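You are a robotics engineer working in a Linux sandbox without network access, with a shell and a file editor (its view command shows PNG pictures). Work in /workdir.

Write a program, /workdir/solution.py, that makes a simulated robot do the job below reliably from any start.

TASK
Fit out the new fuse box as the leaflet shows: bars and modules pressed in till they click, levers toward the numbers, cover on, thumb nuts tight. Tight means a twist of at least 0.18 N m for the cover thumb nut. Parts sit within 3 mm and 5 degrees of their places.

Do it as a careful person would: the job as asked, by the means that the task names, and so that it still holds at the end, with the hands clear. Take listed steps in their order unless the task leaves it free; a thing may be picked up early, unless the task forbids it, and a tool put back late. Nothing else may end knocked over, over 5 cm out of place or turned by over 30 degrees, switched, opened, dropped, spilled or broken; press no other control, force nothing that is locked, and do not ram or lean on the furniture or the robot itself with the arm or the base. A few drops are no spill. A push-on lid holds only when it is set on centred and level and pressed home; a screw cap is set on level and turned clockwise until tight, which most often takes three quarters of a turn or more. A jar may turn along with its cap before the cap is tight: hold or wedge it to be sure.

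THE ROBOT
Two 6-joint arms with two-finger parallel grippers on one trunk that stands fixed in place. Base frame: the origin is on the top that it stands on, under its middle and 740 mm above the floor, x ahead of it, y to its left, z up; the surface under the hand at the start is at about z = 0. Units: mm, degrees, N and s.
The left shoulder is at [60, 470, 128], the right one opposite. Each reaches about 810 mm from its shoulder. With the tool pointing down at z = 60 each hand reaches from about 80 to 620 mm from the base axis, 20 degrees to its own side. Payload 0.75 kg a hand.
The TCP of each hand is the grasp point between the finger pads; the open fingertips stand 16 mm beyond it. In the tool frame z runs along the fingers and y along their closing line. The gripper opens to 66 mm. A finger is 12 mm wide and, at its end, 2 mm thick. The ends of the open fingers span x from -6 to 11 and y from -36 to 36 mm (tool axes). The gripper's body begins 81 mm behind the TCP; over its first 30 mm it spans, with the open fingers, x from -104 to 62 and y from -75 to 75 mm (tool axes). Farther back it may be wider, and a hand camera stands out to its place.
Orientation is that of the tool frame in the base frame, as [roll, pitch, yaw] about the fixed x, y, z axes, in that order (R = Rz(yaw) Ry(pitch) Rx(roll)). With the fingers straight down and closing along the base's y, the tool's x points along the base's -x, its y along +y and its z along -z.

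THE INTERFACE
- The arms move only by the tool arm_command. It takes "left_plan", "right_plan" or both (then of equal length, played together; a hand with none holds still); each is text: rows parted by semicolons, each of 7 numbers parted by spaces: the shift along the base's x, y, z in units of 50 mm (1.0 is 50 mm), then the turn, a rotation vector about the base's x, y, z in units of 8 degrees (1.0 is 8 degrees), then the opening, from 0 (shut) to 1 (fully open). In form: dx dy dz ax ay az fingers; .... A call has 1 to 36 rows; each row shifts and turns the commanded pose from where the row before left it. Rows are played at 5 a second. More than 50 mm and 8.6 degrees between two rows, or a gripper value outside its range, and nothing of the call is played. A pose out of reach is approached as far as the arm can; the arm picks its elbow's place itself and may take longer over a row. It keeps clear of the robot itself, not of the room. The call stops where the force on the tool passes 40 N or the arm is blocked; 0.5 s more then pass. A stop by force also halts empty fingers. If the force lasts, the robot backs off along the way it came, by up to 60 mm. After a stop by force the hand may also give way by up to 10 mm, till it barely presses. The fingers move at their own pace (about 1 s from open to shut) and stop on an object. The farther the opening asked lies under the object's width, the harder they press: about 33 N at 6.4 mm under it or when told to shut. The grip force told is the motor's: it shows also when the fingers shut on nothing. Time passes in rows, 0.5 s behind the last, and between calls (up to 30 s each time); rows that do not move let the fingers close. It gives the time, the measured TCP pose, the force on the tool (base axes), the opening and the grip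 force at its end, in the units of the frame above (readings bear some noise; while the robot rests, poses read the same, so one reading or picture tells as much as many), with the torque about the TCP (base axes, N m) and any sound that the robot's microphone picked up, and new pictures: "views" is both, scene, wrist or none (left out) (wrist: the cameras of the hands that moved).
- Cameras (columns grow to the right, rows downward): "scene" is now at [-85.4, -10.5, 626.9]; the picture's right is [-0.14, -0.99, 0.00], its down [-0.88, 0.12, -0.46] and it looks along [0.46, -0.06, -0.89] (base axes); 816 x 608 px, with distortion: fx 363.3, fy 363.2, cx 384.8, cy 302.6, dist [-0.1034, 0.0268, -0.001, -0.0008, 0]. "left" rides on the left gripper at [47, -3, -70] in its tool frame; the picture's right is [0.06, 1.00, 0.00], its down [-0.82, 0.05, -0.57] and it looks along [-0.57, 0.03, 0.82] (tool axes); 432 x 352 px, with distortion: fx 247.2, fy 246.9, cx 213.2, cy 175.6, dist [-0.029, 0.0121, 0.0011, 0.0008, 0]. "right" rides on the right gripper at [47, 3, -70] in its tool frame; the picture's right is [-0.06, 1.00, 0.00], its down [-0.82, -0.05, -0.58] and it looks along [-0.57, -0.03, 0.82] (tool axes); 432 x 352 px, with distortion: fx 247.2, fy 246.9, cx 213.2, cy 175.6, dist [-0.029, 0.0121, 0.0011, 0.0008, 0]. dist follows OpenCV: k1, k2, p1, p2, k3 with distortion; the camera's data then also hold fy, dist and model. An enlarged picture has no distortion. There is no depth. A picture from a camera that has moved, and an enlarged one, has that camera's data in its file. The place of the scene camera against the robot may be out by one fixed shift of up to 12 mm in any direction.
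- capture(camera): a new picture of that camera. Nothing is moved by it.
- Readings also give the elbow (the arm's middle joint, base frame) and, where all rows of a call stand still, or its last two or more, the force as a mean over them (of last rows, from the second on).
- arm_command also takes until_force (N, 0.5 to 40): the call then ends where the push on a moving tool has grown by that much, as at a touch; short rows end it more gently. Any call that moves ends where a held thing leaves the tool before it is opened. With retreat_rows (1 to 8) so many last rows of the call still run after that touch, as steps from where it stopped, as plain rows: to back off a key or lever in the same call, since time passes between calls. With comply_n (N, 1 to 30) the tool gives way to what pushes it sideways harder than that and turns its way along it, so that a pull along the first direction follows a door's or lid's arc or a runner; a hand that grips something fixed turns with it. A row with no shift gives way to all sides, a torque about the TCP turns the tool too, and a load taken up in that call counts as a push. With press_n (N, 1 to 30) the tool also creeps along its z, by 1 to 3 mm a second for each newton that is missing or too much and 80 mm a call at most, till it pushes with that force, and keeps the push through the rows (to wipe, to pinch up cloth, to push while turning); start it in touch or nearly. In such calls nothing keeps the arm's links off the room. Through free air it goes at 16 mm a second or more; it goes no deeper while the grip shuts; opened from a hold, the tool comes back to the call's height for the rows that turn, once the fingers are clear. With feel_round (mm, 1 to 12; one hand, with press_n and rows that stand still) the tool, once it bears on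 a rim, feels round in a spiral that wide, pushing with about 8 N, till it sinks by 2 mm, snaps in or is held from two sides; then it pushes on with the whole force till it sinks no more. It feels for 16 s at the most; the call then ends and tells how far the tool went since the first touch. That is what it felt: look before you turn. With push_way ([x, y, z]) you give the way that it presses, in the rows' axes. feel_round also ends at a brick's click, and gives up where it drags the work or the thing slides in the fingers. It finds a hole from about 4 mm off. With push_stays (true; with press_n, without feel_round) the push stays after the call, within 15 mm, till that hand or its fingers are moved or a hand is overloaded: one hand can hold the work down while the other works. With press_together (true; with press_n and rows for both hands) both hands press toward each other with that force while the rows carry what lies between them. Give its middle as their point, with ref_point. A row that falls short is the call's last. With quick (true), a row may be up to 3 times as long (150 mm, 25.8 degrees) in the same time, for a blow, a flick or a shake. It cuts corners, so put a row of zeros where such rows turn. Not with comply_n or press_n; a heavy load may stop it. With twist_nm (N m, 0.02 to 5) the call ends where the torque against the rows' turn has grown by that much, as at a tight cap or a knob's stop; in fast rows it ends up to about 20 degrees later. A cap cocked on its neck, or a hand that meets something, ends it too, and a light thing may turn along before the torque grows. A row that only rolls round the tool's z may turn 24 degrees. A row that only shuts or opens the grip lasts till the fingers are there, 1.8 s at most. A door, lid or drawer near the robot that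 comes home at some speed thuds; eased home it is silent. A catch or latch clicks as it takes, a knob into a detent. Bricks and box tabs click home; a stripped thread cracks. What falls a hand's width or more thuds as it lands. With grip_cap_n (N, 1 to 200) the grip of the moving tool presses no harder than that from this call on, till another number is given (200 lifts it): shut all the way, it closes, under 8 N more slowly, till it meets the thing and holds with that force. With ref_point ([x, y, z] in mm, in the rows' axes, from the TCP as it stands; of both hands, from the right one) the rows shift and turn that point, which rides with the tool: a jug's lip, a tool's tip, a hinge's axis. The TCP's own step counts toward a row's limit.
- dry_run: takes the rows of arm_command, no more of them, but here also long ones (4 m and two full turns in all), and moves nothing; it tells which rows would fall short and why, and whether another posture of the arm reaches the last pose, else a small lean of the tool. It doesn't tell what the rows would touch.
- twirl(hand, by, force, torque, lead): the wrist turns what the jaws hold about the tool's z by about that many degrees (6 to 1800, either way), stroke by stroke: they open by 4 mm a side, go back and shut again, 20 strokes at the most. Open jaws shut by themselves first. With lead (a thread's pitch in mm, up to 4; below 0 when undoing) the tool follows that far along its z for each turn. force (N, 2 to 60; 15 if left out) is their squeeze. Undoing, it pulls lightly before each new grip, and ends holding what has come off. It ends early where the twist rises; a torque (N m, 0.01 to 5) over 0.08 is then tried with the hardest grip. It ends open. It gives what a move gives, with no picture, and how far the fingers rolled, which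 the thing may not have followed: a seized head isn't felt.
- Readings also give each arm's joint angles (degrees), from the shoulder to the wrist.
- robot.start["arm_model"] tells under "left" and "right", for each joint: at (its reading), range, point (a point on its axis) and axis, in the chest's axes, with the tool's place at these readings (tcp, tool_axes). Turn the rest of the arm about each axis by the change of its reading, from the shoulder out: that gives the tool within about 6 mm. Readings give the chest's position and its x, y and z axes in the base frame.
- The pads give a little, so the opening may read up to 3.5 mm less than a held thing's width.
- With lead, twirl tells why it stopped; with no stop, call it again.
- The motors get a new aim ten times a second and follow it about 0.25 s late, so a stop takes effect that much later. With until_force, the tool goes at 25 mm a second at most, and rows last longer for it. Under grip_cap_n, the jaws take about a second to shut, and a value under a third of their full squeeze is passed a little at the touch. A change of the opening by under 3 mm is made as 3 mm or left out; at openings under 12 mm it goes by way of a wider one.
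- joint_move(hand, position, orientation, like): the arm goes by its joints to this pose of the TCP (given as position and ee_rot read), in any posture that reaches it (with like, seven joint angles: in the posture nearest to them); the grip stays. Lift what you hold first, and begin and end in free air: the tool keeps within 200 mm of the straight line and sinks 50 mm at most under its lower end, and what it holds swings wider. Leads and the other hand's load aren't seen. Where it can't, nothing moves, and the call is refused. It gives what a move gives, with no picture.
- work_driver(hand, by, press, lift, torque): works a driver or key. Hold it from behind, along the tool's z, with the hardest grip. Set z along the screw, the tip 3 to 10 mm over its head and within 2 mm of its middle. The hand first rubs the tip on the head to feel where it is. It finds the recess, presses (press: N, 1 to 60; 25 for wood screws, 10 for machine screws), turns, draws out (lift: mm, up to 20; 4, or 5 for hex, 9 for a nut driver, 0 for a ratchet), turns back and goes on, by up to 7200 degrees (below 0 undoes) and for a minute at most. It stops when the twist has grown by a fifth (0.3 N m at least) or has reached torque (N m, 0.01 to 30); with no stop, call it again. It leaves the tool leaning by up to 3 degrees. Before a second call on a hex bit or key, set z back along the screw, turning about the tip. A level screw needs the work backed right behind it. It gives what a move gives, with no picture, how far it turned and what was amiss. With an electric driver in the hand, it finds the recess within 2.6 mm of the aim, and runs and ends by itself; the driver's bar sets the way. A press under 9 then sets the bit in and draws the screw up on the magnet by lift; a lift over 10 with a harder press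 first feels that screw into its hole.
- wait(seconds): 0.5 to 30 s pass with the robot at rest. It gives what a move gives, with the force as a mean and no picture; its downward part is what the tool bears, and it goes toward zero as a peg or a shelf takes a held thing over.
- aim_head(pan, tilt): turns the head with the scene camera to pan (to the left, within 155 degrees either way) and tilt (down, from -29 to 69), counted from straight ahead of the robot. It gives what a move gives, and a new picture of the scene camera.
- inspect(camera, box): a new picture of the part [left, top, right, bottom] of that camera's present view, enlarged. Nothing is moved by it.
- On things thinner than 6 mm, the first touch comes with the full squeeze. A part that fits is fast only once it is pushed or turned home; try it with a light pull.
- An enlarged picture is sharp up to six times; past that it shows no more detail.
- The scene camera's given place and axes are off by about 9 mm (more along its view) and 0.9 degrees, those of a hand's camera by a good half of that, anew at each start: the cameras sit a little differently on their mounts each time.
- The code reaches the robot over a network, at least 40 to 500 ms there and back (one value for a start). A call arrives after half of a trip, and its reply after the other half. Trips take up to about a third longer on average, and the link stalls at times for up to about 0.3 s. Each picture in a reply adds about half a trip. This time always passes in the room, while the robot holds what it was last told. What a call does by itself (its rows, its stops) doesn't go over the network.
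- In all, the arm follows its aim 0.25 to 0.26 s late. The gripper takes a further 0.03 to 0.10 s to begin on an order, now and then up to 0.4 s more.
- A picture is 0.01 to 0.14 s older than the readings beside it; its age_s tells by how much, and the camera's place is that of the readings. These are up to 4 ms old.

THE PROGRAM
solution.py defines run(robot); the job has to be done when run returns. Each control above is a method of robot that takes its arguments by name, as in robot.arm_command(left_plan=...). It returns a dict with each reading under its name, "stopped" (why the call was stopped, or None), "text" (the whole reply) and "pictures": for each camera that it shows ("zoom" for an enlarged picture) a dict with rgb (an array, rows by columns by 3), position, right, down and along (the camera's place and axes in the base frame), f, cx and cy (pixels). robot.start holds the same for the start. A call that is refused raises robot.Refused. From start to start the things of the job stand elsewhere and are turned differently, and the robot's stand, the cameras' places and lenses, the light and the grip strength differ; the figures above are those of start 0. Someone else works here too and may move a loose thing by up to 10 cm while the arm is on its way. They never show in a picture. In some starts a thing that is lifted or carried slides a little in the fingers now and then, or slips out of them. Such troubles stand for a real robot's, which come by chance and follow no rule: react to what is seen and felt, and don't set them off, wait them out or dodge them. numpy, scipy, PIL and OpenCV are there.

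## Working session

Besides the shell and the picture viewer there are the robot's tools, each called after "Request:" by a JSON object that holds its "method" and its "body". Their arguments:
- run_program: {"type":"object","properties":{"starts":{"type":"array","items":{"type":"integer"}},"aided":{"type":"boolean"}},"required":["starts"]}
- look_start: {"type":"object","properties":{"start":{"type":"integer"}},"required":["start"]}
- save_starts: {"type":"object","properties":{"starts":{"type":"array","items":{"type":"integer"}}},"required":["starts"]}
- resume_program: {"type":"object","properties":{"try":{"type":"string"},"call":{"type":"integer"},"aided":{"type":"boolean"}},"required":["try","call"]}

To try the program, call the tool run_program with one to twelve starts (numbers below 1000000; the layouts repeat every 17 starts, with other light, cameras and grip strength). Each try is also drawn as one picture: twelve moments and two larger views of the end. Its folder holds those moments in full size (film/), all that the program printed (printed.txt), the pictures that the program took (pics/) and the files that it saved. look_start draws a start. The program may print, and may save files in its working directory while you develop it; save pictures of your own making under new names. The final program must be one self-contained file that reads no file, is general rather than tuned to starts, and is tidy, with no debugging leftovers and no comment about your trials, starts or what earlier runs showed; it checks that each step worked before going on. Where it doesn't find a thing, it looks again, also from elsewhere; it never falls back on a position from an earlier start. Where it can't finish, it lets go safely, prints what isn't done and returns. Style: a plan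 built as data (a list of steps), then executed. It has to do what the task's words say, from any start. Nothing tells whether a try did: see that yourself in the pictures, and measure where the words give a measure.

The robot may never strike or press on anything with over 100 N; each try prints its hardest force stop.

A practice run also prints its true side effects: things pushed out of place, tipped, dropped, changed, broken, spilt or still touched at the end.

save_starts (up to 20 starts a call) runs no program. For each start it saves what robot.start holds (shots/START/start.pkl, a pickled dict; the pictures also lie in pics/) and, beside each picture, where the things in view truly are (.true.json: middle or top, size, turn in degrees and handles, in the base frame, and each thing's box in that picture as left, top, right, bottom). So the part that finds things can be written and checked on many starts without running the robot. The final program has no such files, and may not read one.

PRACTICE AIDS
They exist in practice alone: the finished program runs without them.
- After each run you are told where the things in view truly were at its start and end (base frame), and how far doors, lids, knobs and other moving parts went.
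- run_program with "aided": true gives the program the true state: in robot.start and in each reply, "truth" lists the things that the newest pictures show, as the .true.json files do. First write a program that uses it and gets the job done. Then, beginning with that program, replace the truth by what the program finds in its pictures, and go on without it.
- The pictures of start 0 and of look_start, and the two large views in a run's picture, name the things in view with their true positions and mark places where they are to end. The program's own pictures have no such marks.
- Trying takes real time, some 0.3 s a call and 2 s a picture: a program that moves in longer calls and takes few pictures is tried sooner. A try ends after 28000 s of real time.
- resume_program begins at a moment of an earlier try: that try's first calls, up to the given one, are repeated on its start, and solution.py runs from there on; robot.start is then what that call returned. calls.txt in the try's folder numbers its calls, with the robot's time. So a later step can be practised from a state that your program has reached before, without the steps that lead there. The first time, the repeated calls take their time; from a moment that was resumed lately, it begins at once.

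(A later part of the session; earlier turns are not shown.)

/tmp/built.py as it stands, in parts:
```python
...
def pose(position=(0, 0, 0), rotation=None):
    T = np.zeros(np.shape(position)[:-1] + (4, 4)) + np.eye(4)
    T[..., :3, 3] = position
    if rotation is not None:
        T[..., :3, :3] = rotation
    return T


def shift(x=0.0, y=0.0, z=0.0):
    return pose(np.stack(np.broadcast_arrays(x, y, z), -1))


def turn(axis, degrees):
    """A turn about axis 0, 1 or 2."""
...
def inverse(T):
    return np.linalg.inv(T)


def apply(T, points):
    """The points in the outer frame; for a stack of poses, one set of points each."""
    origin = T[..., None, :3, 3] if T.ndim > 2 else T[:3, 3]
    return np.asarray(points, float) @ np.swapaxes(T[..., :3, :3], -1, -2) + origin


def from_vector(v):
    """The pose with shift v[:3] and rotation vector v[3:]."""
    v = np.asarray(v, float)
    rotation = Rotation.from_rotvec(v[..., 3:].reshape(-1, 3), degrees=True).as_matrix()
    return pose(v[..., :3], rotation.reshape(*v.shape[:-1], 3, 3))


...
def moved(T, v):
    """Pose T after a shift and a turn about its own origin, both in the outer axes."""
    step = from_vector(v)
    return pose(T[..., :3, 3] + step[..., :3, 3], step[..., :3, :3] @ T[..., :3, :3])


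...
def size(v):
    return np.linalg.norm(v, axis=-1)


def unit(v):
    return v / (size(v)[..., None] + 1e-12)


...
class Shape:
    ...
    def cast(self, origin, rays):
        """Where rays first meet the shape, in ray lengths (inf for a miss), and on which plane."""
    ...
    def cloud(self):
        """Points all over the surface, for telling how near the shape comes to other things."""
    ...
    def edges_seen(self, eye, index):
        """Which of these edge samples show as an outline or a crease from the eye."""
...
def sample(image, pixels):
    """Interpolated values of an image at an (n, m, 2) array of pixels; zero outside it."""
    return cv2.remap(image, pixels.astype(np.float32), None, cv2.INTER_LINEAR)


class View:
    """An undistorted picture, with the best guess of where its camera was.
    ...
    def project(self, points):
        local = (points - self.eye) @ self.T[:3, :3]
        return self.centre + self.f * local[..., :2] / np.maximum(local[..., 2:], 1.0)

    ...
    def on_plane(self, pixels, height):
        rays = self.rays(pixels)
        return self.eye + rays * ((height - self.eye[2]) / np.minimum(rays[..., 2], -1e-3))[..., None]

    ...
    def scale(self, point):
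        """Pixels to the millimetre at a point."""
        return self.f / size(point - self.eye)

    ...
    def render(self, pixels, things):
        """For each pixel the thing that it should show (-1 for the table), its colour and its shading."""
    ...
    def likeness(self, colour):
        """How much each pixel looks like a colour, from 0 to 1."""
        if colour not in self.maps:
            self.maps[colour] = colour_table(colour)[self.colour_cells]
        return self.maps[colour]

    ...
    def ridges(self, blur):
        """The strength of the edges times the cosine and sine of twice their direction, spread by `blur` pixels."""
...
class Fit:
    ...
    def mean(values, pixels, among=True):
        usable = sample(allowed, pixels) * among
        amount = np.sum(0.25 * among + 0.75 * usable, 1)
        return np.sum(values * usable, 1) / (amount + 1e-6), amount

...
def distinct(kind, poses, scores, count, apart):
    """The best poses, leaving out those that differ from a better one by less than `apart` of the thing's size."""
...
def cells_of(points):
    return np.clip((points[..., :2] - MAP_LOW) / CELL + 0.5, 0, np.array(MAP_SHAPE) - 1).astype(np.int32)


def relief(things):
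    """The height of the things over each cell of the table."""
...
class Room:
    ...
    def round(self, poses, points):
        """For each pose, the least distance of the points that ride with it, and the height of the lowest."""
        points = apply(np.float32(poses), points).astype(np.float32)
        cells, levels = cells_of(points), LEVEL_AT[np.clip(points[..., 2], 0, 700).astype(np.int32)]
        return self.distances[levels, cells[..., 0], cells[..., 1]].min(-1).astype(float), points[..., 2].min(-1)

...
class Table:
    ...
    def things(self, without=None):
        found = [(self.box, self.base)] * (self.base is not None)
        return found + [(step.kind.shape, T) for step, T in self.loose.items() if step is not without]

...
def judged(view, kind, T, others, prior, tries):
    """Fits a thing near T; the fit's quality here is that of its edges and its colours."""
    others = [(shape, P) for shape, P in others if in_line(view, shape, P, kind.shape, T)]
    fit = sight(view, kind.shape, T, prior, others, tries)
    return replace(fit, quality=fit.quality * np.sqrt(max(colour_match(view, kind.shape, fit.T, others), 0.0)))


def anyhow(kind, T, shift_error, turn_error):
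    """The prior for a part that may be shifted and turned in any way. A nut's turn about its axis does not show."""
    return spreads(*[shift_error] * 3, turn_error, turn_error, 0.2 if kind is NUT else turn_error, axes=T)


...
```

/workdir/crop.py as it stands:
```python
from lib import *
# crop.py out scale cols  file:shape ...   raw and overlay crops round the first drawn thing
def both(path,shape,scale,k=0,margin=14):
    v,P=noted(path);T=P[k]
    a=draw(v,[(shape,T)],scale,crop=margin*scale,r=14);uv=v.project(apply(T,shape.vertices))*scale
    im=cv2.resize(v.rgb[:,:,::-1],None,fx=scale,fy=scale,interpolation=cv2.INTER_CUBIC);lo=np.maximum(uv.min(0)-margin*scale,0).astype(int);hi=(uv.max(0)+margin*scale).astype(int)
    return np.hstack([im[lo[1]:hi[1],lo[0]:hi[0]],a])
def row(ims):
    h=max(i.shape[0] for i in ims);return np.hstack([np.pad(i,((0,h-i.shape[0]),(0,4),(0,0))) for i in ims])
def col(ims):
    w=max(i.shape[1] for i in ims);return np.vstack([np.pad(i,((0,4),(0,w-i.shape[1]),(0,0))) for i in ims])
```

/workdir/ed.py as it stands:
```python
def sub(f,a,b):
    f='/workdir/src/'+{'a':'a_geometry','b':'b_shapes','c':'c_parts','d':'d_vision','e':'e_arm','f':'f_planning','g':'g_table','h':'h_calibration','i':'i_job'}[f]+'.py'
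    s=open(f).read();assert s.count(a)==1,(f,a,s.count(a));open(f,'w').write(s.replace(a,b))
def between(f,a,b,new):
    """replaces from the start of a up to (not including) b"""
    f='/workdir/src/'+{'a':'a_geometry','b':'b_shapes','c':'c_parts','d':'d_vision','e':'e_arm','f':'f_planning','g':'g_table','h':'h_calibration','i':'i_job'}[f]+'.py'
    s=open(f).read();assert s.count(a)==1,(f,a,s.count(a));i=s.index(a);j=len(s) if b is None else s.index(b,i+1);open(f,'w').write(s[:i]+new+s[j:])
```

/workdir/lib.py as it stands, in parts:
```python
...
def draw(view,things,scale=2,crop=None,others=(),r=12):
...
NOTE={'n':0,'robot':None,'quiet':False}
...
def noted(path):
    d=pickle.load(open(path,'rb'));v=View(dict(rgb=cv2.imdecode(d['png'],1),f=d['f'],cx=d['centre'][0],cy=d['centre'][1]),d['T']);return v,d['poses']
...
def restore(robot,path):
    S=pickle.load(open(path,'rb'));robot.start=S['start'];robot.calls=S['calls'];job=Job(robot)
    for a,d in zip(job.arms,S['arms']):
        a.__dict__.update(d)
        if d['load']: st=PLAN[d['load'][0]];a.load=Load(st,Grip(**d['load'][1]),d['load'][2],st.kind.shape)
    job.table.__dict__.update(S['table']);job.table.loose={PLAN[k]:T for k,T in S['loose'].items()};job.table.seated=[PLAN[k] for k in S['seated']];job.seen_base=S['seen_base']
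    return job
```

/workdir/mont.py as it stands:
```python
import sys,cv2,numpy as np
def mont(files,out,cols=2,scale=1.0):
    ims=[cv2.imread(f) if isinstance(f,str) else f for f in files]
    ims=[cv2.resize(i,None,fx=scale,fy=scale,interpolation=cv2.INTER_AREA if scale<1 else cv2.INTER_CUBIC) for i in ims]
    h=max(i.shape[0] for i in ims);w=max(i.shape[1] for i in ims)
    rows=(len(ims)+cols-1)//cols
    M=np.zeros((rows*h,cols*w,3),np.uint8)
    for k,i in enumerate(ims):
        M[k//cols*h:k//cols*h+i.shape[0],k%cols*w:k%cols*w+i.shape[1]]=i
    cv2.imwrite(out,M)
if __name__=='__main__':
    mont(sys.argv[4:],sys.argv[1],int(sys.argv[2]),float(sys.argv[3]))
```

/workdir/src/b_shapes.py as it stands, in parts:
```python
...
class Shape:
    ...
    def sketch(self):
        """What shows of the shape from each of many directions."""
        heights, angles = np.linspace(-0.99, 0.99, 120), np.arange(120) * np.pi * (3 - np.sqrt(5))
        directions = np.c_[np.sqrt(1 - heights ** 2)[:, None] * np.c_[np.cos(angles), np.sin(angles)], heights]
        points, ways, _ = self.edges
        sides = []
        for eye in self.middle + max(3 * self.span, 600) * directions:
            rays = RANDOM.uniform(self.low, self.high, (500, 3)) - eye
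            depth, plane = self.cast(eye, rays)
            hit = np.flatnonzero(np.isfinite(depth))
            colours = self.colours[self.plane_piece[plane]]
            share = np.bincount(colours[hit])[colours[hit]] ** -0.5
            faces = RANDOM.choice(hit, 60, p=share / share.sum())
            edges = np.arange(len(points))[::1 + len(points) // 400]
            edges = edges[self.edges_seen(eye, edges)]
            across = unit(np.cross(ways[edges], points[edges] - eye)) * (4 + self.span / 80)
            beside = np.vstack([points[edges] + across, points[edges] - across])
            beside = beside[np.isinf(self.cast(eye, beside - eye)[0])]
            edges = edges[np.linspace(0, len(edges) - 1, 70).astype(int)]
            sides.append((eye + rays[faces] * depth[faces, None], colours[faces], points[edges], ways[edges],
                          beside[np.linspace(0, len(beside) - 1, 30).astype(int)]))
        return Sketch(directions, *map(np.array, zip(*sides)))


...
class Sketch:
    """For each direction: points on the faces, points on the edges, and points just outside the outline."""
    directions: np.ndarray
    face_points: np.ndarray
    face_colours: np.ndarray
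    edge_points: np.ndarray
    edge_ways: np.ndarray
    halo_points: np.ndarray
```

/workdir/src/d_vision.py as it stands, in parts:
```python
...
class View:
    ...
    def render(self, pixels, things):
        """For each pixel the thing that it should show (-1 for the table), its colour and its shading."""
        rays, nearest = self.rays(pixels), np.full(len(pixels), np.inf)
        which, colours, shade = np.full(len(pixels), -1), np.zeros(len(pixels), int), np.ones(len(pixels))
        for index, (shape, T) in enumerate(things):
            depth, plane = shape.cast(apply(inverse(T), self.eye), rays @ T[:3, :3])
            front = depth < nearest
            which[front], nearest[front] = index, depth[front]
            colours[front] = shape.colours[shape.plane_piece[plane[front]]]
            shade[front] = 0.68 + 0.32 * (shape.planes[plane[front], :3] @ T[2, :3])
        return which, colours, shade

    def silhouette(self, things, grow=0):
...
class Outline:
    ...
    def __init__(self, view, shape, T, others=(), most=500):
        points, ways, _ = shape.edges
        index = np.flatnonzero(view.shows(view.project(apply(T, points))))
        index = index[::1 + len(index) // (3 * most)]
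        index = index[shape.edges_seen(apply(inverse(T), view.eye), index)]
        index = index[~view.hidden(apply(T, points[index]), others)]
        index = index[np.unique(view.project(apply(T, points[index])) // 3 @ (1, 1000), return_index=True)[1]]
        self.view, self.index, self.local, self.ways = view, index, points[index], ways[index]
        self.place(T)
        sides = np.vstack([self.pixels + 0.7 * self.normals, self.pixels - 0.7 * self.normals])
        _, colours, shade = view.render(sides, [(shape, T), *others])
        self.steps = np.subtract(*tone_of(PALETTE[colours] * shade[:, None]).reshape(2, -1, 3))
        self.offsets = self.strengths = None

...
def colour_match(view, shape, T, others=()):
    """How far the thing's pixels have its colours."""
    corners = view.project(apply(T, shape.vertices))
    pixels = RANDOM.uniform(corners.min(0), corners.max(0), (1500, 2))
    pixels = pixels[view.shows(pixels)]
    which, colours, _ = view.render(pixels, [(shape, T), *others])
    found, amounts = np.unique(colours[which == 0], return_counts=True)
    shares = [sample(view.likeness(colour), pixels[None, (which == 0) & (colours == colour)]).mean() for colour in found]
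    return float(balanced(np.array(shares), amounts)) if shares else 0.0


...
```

```bash
cd /workdir && cat > /tmp/e2.py <<'EOF'
from ed import *
sub('b','''            rays = RANDOM.uniform(self.low, self.high, (500, 3)) - eye
            depth, plane = self.cast(eye, rays)
            hit = np.flatnonzero(np.isfinite(depth))
            colours = self.colours[self.plane_piece[plane]]
            share = np.bincount(colours[hit])[colours[hit]] ** -0.5
            faces = RANDOM.choice(hit, 60, p=share / share.sum())
            edges = np.arange(len(points))[::1 + len(points) // 400]
            edges = edges[self.edges_seen(eye, edges)]
''','''            square = np.linalg.svd((eye - self.middle)[None])[2][1:]
            flat = (self.vertices - self.middle) @ square.T
            rays = self.middle + RANDOM.uniform(flat.min(0), flat.max(0), (700, 2)) @ square - eye
            depth, plane = self.cast(eye, rays)
            hit = np.flatnonzero(np.isfinite(depth))
            colours = self.colours[self.plane_piece[plane]]
            share = np.bincount(colours[hit])[colours[hit]] ** -0.5
            faces = RANDOM.choice(hit, 60, p=share / share.sum())
            areas = np.prod(np.ptp(flat, axis=0)) / len(rays) * np.bincount(colours)[colours[faces]] / np.bincount(colours[faces])[colours[faces]]
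            edges = np.arange(len(points))[::1 + len(points) // 400]
            edges = edges[self.edges_seen(eye, edges)]
            length = len(edges) * (1 + len(points) // 400) * self.spacing
''')
sub('b','np.bincount(colours)[colours[faces]] /','np.bincount(colours[hit])[colours[faces]] /')
sub('b','''colours[faces], points[edges], ways[edges],
''','''colours[faces], areas, points[edges], ways[edges], length,
''')
sub('b','''    face_colours: np.ndarray
''','''    face_colours: np.ndarray
    face_areas: np.ndarray
''')
sub('b','''    edge_ways: np.ndarray
''','''    edge_ways: np.ndarray
    edge_length: np.ndarray
''')
sub('d','''"""For each pixel the thing that it should show (-1 for the table), its colour and its shading."""''','''"""For each pixel the thing that it should show (-1 for the table), its colour, its shading and its depth."""''')
sub('d','return which, colours, shade\n','return which, colours, shade, nearest\n')
sub('d','_, colours, shade = view.render','_, colours, shade, _ = view.render')
sub('d','which, colours, _ = view.render','which, colours, _, _ = view.render')
EOF
PYTHONPATH=. python /tmp/e2.py && cat > s2lib.py <<'EOF'
from lib import *
import lib
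P=dict(EDGE=8.0,TH=0.3,OCC=1.0,EPS=0.1,PEN=40.0,TILT=0.0)
class Evidence:
    def __init__(self,view,things,scenery,clutter):
        self.view,self.heights=view,relief(things)
        k=3;size_=(view.width,view.height)
        grid=np.moveaxis(np.indices((view.width//k,view.height//k)),0,-1).swapaxes(0,1)
        pixels=((grid+0.5)*np.array(size_)/grid.shape[1::-1]-0.5).reshape(-1,2)
        which,colours,shade,depth=(np.concatenate(v).reshape(grid.shape[:2]) for v in zip(*(view.render(p,things+scenery) for p in np.array_split(pixels,8))))
        up=lambda im,how=cv2.INTER_LINEAR: cv2.resize(np.float32(im),size_,interpolation=how)
        grow=lambda im: cv2.dilate(up(im),np.ones((5,5),np.uint8))
        anything=(which>=len(things))|((which<0)&(clutter[tuple(cells_of(view.on_plane(pixels,0)).T)].reshape(which.shape)>0))
        self.free=1-grow(anything)
        self.explained=np.max([view.ground]+[view.likeness(c)*grow(colours==c) for c in np.unique(colours)],0)
        self.depth=up(np.minimum(depth,5000),cv2.INTER_NEAREST)
        self.expected=View(dict(rgb=np.uint8(up(PALETTE[colours]*shade[...,None])),f=view.f,cx=0,cy=0),view.T)
        self.maps={}
    def gain(self,colour,blur):
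        if (colour,blur) not in self.maps:
            v=self.view;own=v.likeness(colour)*(1-0.85*v.ground)
            seen,known=v.ridges(2.0),self.expected.ridges(2.0)
            hidden=P['TH']*size(known)-np.sum(seen*known,-1)
            hidden=cv2.GaussianBlur(np.float32(hidden),(0,0),8)*P['EDGE']*P['OCC']*self.scale/4
            g=np.log((own+P['EPS'])/(self.explained+P['EPS']))
            self.maps[colour,blur]=np.float32(cv2.GaussianBlur(np.where(self.free>0.5,g,np.minimum(g,0)),(0,0),blur)+hidden*self.free)
        return self.maps[colour,blur]
    def novel(self,blur):
        if blur not in self.maps:
            seen,known=self.view.ridges(blur),self.expected.ridges(max(blur,2.0))
            self.maps[blur]=np.float32(seen*((1-0.8*np.clip(1.5*np.sum(unit(seen)*known,-1),0,1))*self.free)[...,None])
        return self.maps[blur]
    def gap(self,shape,poses):
        points=apply(poses,shape.cloud[::1+len(shape.cloud)//120]);c=cells_of(points)
        return (points[...,2]-self.heights[c[...,0],c[...,1]]).min(1)
    def score(self,shape,poses,blur,with_edges=True,parts=False):
        view,sk=self.view,shape.sketch
        def shown(points):
            pixels=view.project(points)
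            return pixels,np.clip((sample(self.depth,pixels)-(points-view.eye)@view.T[:3,2])/8+2,0,1)
        side=np.argmax(unit(apply(inverse(poses),view.eye[None])[:,0]-shape.middle)@sk.directions.T,1)
        pixels,vis=shown(apply(poses,sk.face_points[side]))
        gains=sum(sample(self.gain(c,blur),pixels)*(sk.face_colours[side]==c) for c in np.unique(shape.colours))
        near=(size(poses[:,:3,3]-view.eye)/self.far)
        a=np.sum(gains*vis*sk.face_areas[side],1)/near**2
        if not with_edges: return a
        pixels,vis=shown(apply(poses,sk.edge_points[side]))
        x,y=np.moveaxis(unit(view.project(apply(poses,(sk.edge_points+sk.edge_ways)[side]))-pixels),-1,0)
        r=sample(self.novel(blur),pixels)
        b=P['EDGE']*np.mean((np.maximum(r[...,0]*(x*x-y*y)+r[...,1]*2*x*y,-0.1)-P['TH'])*vis,1)*sk.edge_length[side]/near
        c=-P['PEN']*np.maximum(np.abs(self.gap(shape,poses)+1)-3,0)*shape.span/100
        return (a,b,c) if parts else a+b+c
def stray_search(ev,kind,effort=1):
    view,shape=ev.view,kind.shape;sk=shape.sketch
    colour=COLOUR_NAMES.index(kind.colour)
    mid=view.on_plane(np.array([view.width,view.height])/2,30);ev.far=size(mid-view.eye);ev.scale=view.scale(mid)
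    blur=max(1.0,round(shape.span*ev.scale/40))
    w=view.likeness(colour)*(1-view.ground)*ev.free*(1.05-ev.explained)
    w=cv2.GaussianBlur(w,(0,0),blur)**2
    n=20000*effort
    idx=RANDOM.choice(w.size,n,p=np.float64(w.ravel())/np.float64(w).sum());pixels=np.c_[idx%view.width,idx//view.width]
    sides=np.array([np.eye(4),turn(0,90),turn(0,-90),turn(1,90),turn(1,-90),turn(0,180)])
    poses=turn(2,RANDOM.uniform(-180,180,n))@sides[RANDOM.integers(6,size=n)]
    poses=moved(poses,RANDOM.standard_normal((n,6))*(0,0,0,1,1,0)*RANDOM.choice((2,6,15,35),(n,1)))
    own=sk.face_points[sk.face_colours==colour]
    points=apply(poses,own[RANDOM.integers(len(own),size=n),None])[:,0]
    poses=pose(view.on_plane(pixels,np.full(n,50.0))-points)@poses
    def drop(poses,times):
        for _ in range(times):
            ray=apply(poses,shape.middle[None])[:,0]-view.eye
            poses=pose(ray*(-ev.gap(shape,poses)/ray[:,2])[:,None])@poses
        return poses
    def scores_of(poses,blur,we=True): return np.concatenate([ev.score(shape,p,blur,we) for p in np.array_split(poses,1+len(poses)//2000)])
    poses=poses[np.argsort(-scores_of(poses,blur,False))[:5000*effort]]
    poses=drop(poses,2)
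    poses=distinct(kind,poses,scores_of(poses,blur)+1e5,100*effort,0.2)
    st=0.7*shape.span;strides=np.array([st,st,st,150,150,150])
    rounds=[(0.06,80),(0.05,50),(0.035,32),(0.025,20),(0.015,12),(0.01,6)]
    for step,surv in sorted(rounds*3,reverse=True):
        axes=pose(apply(poses,shape.middle[None]),view.T[:3,:3])
        moves=RANDOM.standard_normal((len(poses),16,6))*step*strides*(1,1,2,1,1,1)*(np.arange(16)>0)[:,None]*(RANDOM.random((len(poses),16,6))<0.6)
        tried=axes@from_vector(moves)@inverse(axes)@poses[:,None]
        scores=scores_of(tried.reshape(-1,4,4),blur if step>0.03 else max(1.0,blur/2)).reshape(-1,16)+1e5
        poses=distinct(kind,tried[np.arange(len(poses)),scores.argmax(1)],scores.max(1),surv*effort,0.15)
    return poses,np.array(ev.score(shape,poses,max(1.0,blur/2),parts=True)).T
class Stub:
    pass
def load(s):
    S=pickle.load(open(s['state'],'rb'));r=Stub();r.start=S['start'];job=restore(r,s['state']);t=job.table
    for a in job.arms: a.load=None
    st=[p for p in PLAN if p.name==s['name']][0];t.loose.pop(st,None)
    sc=[(LEAFLET.shape,T) for T in t.leaflets]+[(POLE,np.eye(4))]+[(ARM_FOOT,shift(*a.shoulder[:2])) for a in job.arms]
    return job,t,st,sc
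EOF
cat > s2.py <<'EOF'
from s2lib import *
from crop import row,col
NOTE['quiet']=True
S=pickle.load(open('drops.pkl','rb'));ims=[]
P.update(eval(sys.argv[2]) if len(sys.argv)>2 else {})
for i in eval(sys.argv[1]):
    s=S[i]
    if not s['zoom']: continue
    job,t,st,sc=load(s);v,_=noted(s['zoom']);t0=time.time();k=st.kind
    ev=Evidence(v,t.things(),sc,t.clutter);t1=time.time()
    poses,parts=stray_search(ev,k);t2=time.time()
    c=np.array(s['truth'][0][1]);print(i,s['name'],s['truth'][0][1:],'%.1f %.1f s'%(t1-t0,t2-t1))
    for T,p in list(zip(poses,parts))[:3]:
        f=judged(v,k,T,t.things()+sc,anyhow(k,T,3,5),1)
        print('    ',(apply(T,k.shape.middle)-c).round(),round(np.degrees(np.arccos(T[2,2]))),p.round(),round(p.sum()),'| %.2f'%f.quality,(apply(f.T,k.shape.middle)-c).round(),round(np.degrees(np.arccos(f.T[2,2]))))
    im=draw(v,[(k.shape,poses[0])],1,crop=50,r=14);ims.append(cv2.resize(im,None,fx=300/im.shape[0],fy=300/im.shape[0]))
cv2.imwrite('view/a.png',col([row(ims[a:a+4]) for a in range(0,len(ims),4)]))
EOF
python s2.py 'range(12)'
```

```text
0 neutral bar ([186.0, -70.0, 36.0], 0) 0.6 1.1 s
     [ 5.  2. -6.] 3 [1900. 2870.  -61.] 4709 | 0.48 [ 3.  3. -2.] 0
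     [-1.  5.  9.] 6 [2061. 2337.  -26.] 4372 | 0.47 [2. 3. 1.] 0
     [-4.  4. 18.] 15 [2054. 1774.  -22.] 3807 | 0.42 [-3.  5. 13.] 8
1 earth bar ([231.0, -69.0, 38.0], 87) 0.4 1.0 s
     [ 6.  2. -0.] 90 [4506. 2514.   -0.] 7020 | 0.60 [4. 3. 2.] 91
     [-6.  4. 17.] 91 [4527. 2468.   -0.] 6995 | 0.52 [-3.  4. 11.] 93
     [-1.  3. -0.] 92 [4611. 2327.  -21.] 6917 | 0.65 [1. 3. 2.] 90
2 main switch ([219.0, -79.0, 47.0], 100) 0.3 1.2 s
     [2. 3. 2.] 102 [4027. 3142.  -32.] 7137 | 0.53 [ 2.  3. -0.] 100
     [-0.  7. 14.] 115 [4844. 1995.   -0.] 6839 | 0.27 [2. 7. 9.] 114
     [-4.  3.  3.] 89 [4482. 2178.   -0.] 6659 | 0.41 [ 3.  3. -1.] 100
4 earth bar ([203.0, -304.0, 40.0], 90) 0.3 0.8 s
     [-11.  12.  19.] 118 [4921. 1653.   -0.] 6575 | 0.40 [-10.   8.  15.] 117
     [-2.  1. -3.] 111 [4720. 1345.  -16.] 6049 | 0.50 [ 1. -1. -9.] 115
     [-16.  13.  19.] 83 [5139.  777.   -0.] 5917 | 0.51 [-14.  10.  16.] 90
5 neutral bar ([468.0, 13.0, 7.0], 90) 0.2 0.9 s
     [-49.   4.  47.] 81 [2822. 1595.  -89.] 4328 | 0.35 [-49.   4.  47.] 86
     [-47.   3.  45.] 86 [2790. 1621. -111.] 4299 | 0.34 [-46.   3.  44.] 87
     [-32.   2.  31.] 89 [2758. 1346.   -0.] 4104 | 0.42 [-27.   2.  24.] 89
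7 main switch ([215.0, 78.0, 49.0], 85) 0.3 1.0 s
     [-5.  2. -0.] 86 [3570. 2463. -154.] 5880 | 0.40 [-5.  1. -1.] 85
     [-8.  1.  7.] 84 [3048. 2665.   -0.] 5713 | 0.59 [-6.  0.  0.] 85
     [-3.  3.  3.] 80 [2846. 2708.   -0.] 5554 | 0.52 [-5.  1. -1.] 85
8 earth leakage switch ([211.0, 58.0, 48.0], 89) 0.2 1.1 s
     [-18.  64.  75.] 162 [  3. 241.  -0.] 245 | 0.35 [-26.  66.  77.] 156
     [-52.  45.  29.] 109 [-33. 216.  -0.] 184 | 0.20 [-55.  47.  34.] 100
     [-52.  47.  25.] 16 [  0. 136.  -0.] 136 | 0.00 [-52.  47.  25.] 16
9 neutral bar ([229.0, 198.0, 48.0], 92) 0.3 0.8 s
     [ 8.  3. -2.] 86 [4021. 1828.   -0.] 5848 | 0.54 [7. 2. 0.] 88
     [ 7.  2. -0.] 89 [4033. 1569.   -0.] 5602 | 0.53 [6. 2. 1.] 88
     [10.  5.  2.] 131 [3720. 1714.   -0.] 5434 | 0.39 [8. 5. 3.] 119
11 main switch ([225.0, 47.0, 66.0], 7) 0.3 1.0 s
     [8. 2. 1.] 9 [1517. 3913.   -0.] 5431 | 0.53 [7. 2. 1.] 6
     [ 3.  1. 12.] 25 [1887. 2942.   -0.] 4829 | 0.22 [ 2.  2. 16.] 22
     [-7.  2. 10.] 40 [ 994. 3540.   -0.] 4535 | 0.22 [-10.   2.  15.] 41
```

```bash
cd /workdir && ./lga 030_start59 96 118; python mont.py view/a.png 2 0.8 runs/030_start59/n0114.jpg runs/030_start57/n0260.jpg; ./lga 030_start63 112 168 | grep -v find
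```

```text
96 c181 t303 follow True [0. 0. 0. 0. 0. 0.]
97 c182 t303 seat? neutral bar 0.09 [ 1.8 -1.7  3.8 -4.7  0.4  0.2]
98 c184 t303 find slate 0.55 1
99 c185 t303 find blue 0.48 1
100 c186 t303 find green 0.56 1
101 c187 t303 find red 0.53 1
102 c189 t303 find yellow 0.58 1
103 c191 t303 find blue 0.53 1
104 c193 t303 find orange 0.53 1
105 c195 t303 find green 0.51 1
106 c197 t303 find purple 0.55 1
107 c198 t303 find dark 0.58 1
108 c200 t303 find white 0.59 1
109 c201 t303 find dark 0.52 1
110 c202 t303 find dark 0.50 1
111 c204 t303 stray neutral bar 0.49 2 23 [455.7  13.2  24.4] [ 0.1  0.6 -0.8]
112 c204 t303 again 8.90 []
113 c204 t303 leg neutral bar left 27 42.05 False False [558.5 377.4   7. ] [0. 1. 0.]
114 c206 t336 loose neutral bar 0.62 0.61 0.82 [ 1.1  0.3  0.6  0.1 -0.2 -0.1]
115 c207 t339 at 28 [ 0.2  1.2  0.1 -0.  -0.   0.1] [0.2, -0.4, 1.7]
116 c208 t339 loose neutral bar 0.64 0.64 0.87 [ 0.3 -0.2  0.1  0.1 -0.   0. ]
117 c209 t341 at 10 [ 0.9  0.7 -0.3 -0.  -0.1  0.1] [1.2, -1.0, 2.0]
118 c210 t341 loose neutral bar 0.66 0.66 0.87 [-0.  -0.1  0.1  0.2  0.2 -0. ]
112 c219 t247 stray neutral bar 0.50 2 38 [233.6 192.5  65.7] [ 0.5  0.5 -0.7]
113 c223 t247 stray second thumb nut 0.53 4 36 [181.5 295.7   3.1] [-0.  0.  1.]
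114 c223 t247 again 10.50 []
115 c223 t247 leg neutral bar left 8 40.62 False False [104.7 305.    7. ] [0. 1. 0.]
116 c225 t279 loose neutral bar 0.07 0.47 0.45 [ 13.8   4.6   3.4 -15.3 -20.6 -20.3]
117 c225 t279 leg neutral bar left 3 28.30 False False [ 83.6 150.8   7. ] [0. 1. 0.]
118 c227 t287 loose neutral bar 0.45 0.45 0.44 [-9.9  2.2 -0.6  2.8 -9.9  0.1]
119 c227 t287 leg neutral bar left 2 27.92 False False [109.8 186.9   7. ] [0. 1. 0.]
120 c229 t294 loose neutral bar 0.47 0.45 0.44 [ 3.2  0.4  7.5  2.7 -9.8 -0.2]
121 c229 t294 leg neutral bar left 2 27.69 False False [120.  283.8   7. ] [0. 1. 0.]
122 c231 t297 loose neutral bar 0.43 0.42 0.40 [ -0.9  -0.7   1.8   5.4 -10.3  -0.9]
123 c231 t297 leg neutral bar left 34 18.61 False False [116.7 204.3   0. ] [0. 0. 1.]
124 c234 t307 loose neutral bar 0.18 0.16 0.05 [ 1.   3.5 -4.1  0.6  0.7 -1. ]
125 c234 t307 TROUBLE neutral bar it is not where it was seen
126 c235 t308 STATE pre235 call 235
128 c238 t313 follow True [0. 0. 0. 0. 0. 0.]
129 c239 t313 seat? neutral bar 0.10 [ 0.  -0.3  2.4 -1.1 -0.   0.1]
143 c263 t313 stray neutral bar 0.53 2 36 [231.  190.6  68.1] [ 0.5  0.6 -0.6]
144 c266 t313 stray second thumb nut 0.54 3 31 [181.5 295.9   2.7] [-0. -0.  1.]
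145 c266 t313 again 10.50 []
146 c266 t313 leg neutral bar left 9 28.98 False False [ 99.1 178.1   7. ] [0. 1. 0.]
147 c268 t342 loose neutral bar 0.18 0.47 0.33 [ -1.9   6.5 -17.7  -5.4 -50.8 -25.2]
148 c268 t342 leg neutral bar left 8 27.54 False False [124.  268.1   7. ] [0. 1. 0.]
149 c270 t348 loose neutral bar 0.52 0.50 0.39 [-0.8  0.5 -0.8  6.2 -1.5 -1.6]
150 c271 t350 at 28 [-0.3 -0.5  0.3 -0.2 -0.1  0.1] [0.7, 0.6, 2.0]
151 c272 t350 loose neutral bar 0.46 0.45 0.41 [ 0.2 -0.4  0.1  0.7  0.2 -0.1]
152 c273 t352 at 10 [-0.5  1.  -0.9  0.   0.2  0.2] [0.2, -0.2, 0.7]
153 c274 t352 loose neutral bar 0.44 0.42 0.39 [ 0.1 -0.1 -0.5  0.4  0.8 -0. ]
154 c275 t354 at 0 [ 0.9 -0.4 -0.1 -0.1  0.   0.1] [0.9, 0.2, 1.3]
155 c276 t354 loose neutral bar 0.39 0.39 0.40 [-0.1 -0.2 -0.2  0.7  1.2 -0.1]
156 c276 t354 grip [-0.7  0.9  0.  -0.8 -1.2 -0. ]
157 c278 t356 load 0.45 0.50 21.80 [ 2.8 -2.9 -1.5 -0.5  2.3 -1.1]
158 c280 t357 load 0.83 0.83 21.80 [-0.1 -0.   0.1  0.2  0.1  0.1]
159 c282 t364 load 0.63 0.63 21.80 [-0.2 -0.   0.2  0.   0.8  0. ]
160 c284 t368 down [-0.5 -1.7  0.2 -0.1 -0.  -0.1] [0.3, -1.3, 19.2]
161 c289 t372 loose neutral bar 0.45 0.45 0.48 [-3.  -2.7  0.4  0.4 -0.1 -0.8]
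162 c290 t373 leg neutral bar left 37 14.72 False False [100.9 224.7   0. ] [0. 0. 1.]
163 c292 t377 loose neutral bar 0.45 0.45 0.42 [-0.5  1.3 -0.2  0.  -0.  -0. ]
164 c293 t380 at 28 [-0.  -1.  -0.6  0.4  0.2 -0.5] [-0.5, -0.1, 1.1]
165 c294 t380 loose neutral bar 0.32 0.35 0.39 [ 0.5 -0.2 -0.7 -0.1  0.3 -0.1]
166 c294 t380 TROUBLE neutral bar it is not where it was seen
167 c295 t382 STATE pre295 call 295
```

View /workdir/view/a.png

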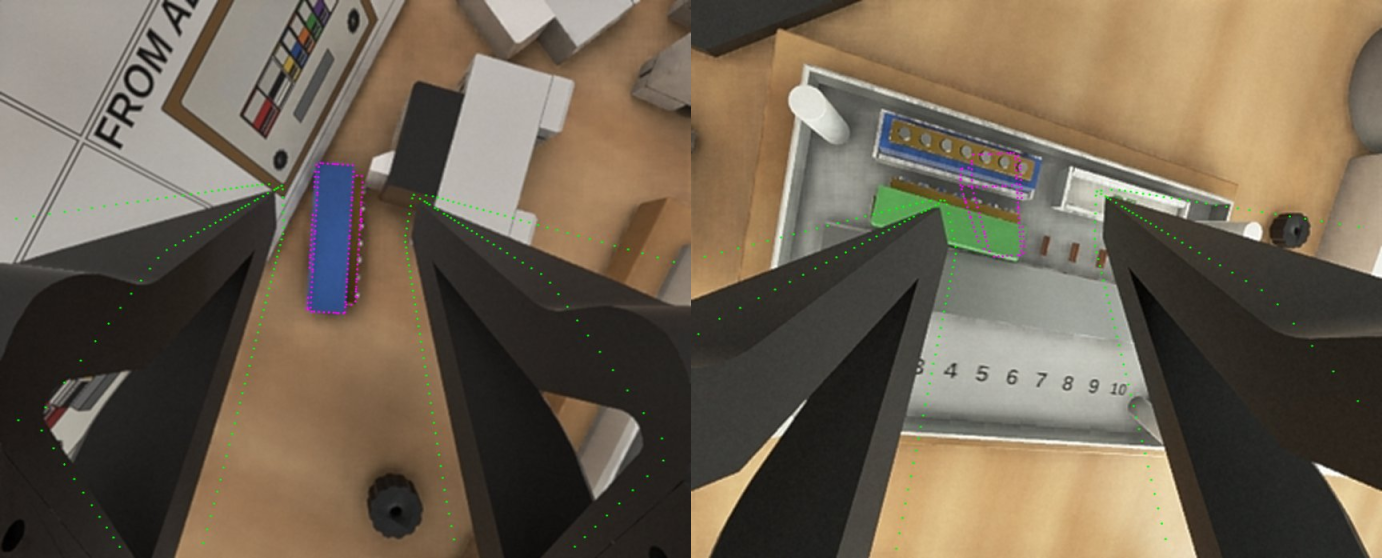

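```bash
cd /workdir && cat > /tmp/q.py <<'EOF'
from lib import *
import re
for r in ('030_start19','030_start59'):
    last=None
    for f in sorted(glob.glob(f'runs/{r}/state_*.pkl'),key=os.path.getmtime):
        S=pickle.load(open(f,'rb'));c=S['loose'].get(10);n=S['loose'].get(12);m=S['loose'].get(11)
        cur=[None if x is None else x[:2,3].round(-1).tolist() for x in (c,m,n)]
        if cur!=last: print(r,f.split('_')[-1],cur)
        last=cur
EOF
PYTHONPATH=. python /tmp/q.py; grep -c stopped runs/030_start59/replies.txt runs/030_start19/replies.txt; grep -i "someone\|moved" -h runs/030_start19/printed.txt runs/030_start19/replies.txt | head -3; ls runs/030_start19 | grep -v "^n0\|state"
```

```text
runs/030_start59/replies.txt:0
runs/030_start19/replies.txt:0
calls.txt
film
film.png
log.txt
pics
printed.txt
replies.txt
solution.pyTraceback (most recent call last):
  File "/tmp/q.py", line 1, in <module>
    from lib import *
  File "/workdir/lib.py", line 4, in <module>
    for f in sorted(glob.glob('/workdir/src/*.py')): exec(compile(open(f).read(),f,'exec'))
                                                     ~~~~^^^^^^^^^^^^^^^^^^^^^^^^^^^^^^^^^^
  File "/workdir/src/a_geometry.py", line 12, in <module>
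    import cv2
ModuleNotFoundError: No module named 'cv2'
```

```bash
cd /workdir && echo $PYTHONPATH; cp /tmp/q.py q.py; python q.py
```

```text
030_start19 prep.pkl [[140.0, 240.0], [390.0, 20.0], [430.0, 90.0]]
030_start59 prep.pkl [[280.0, 380.0], [370.0, 110.0], [440.0, -270.0]]
030_start59 1.pkl [[280.0, 380.0], [440.0, -270.0], [340.0, 140.0]]
030_start59 pre598.pkl [[280.0, 380.0], [440.0, -280.0], [340.0, 140.0]]
030_start59 pre662.pkl [[280.0, 380.0], [440.0, -270.0], [340.0, 140.0]]
030_start59 pre949.pkl [[280.0, 380.0], [440.0, -280.0], [340.0, 140.0]]
030_start59 pre997.pkl [[280.0, 380.0], [440.0, -270.0], [340.0, 140.0]]
030_start59 pre1154.pkl [[280.0, 380.0], [440.0, -280.0], [340.0, 140.0]]
030_start59 pre1275.pkl [[280.0, 380.0], [440.0, -270.0], [340.0, 140.0]]
```

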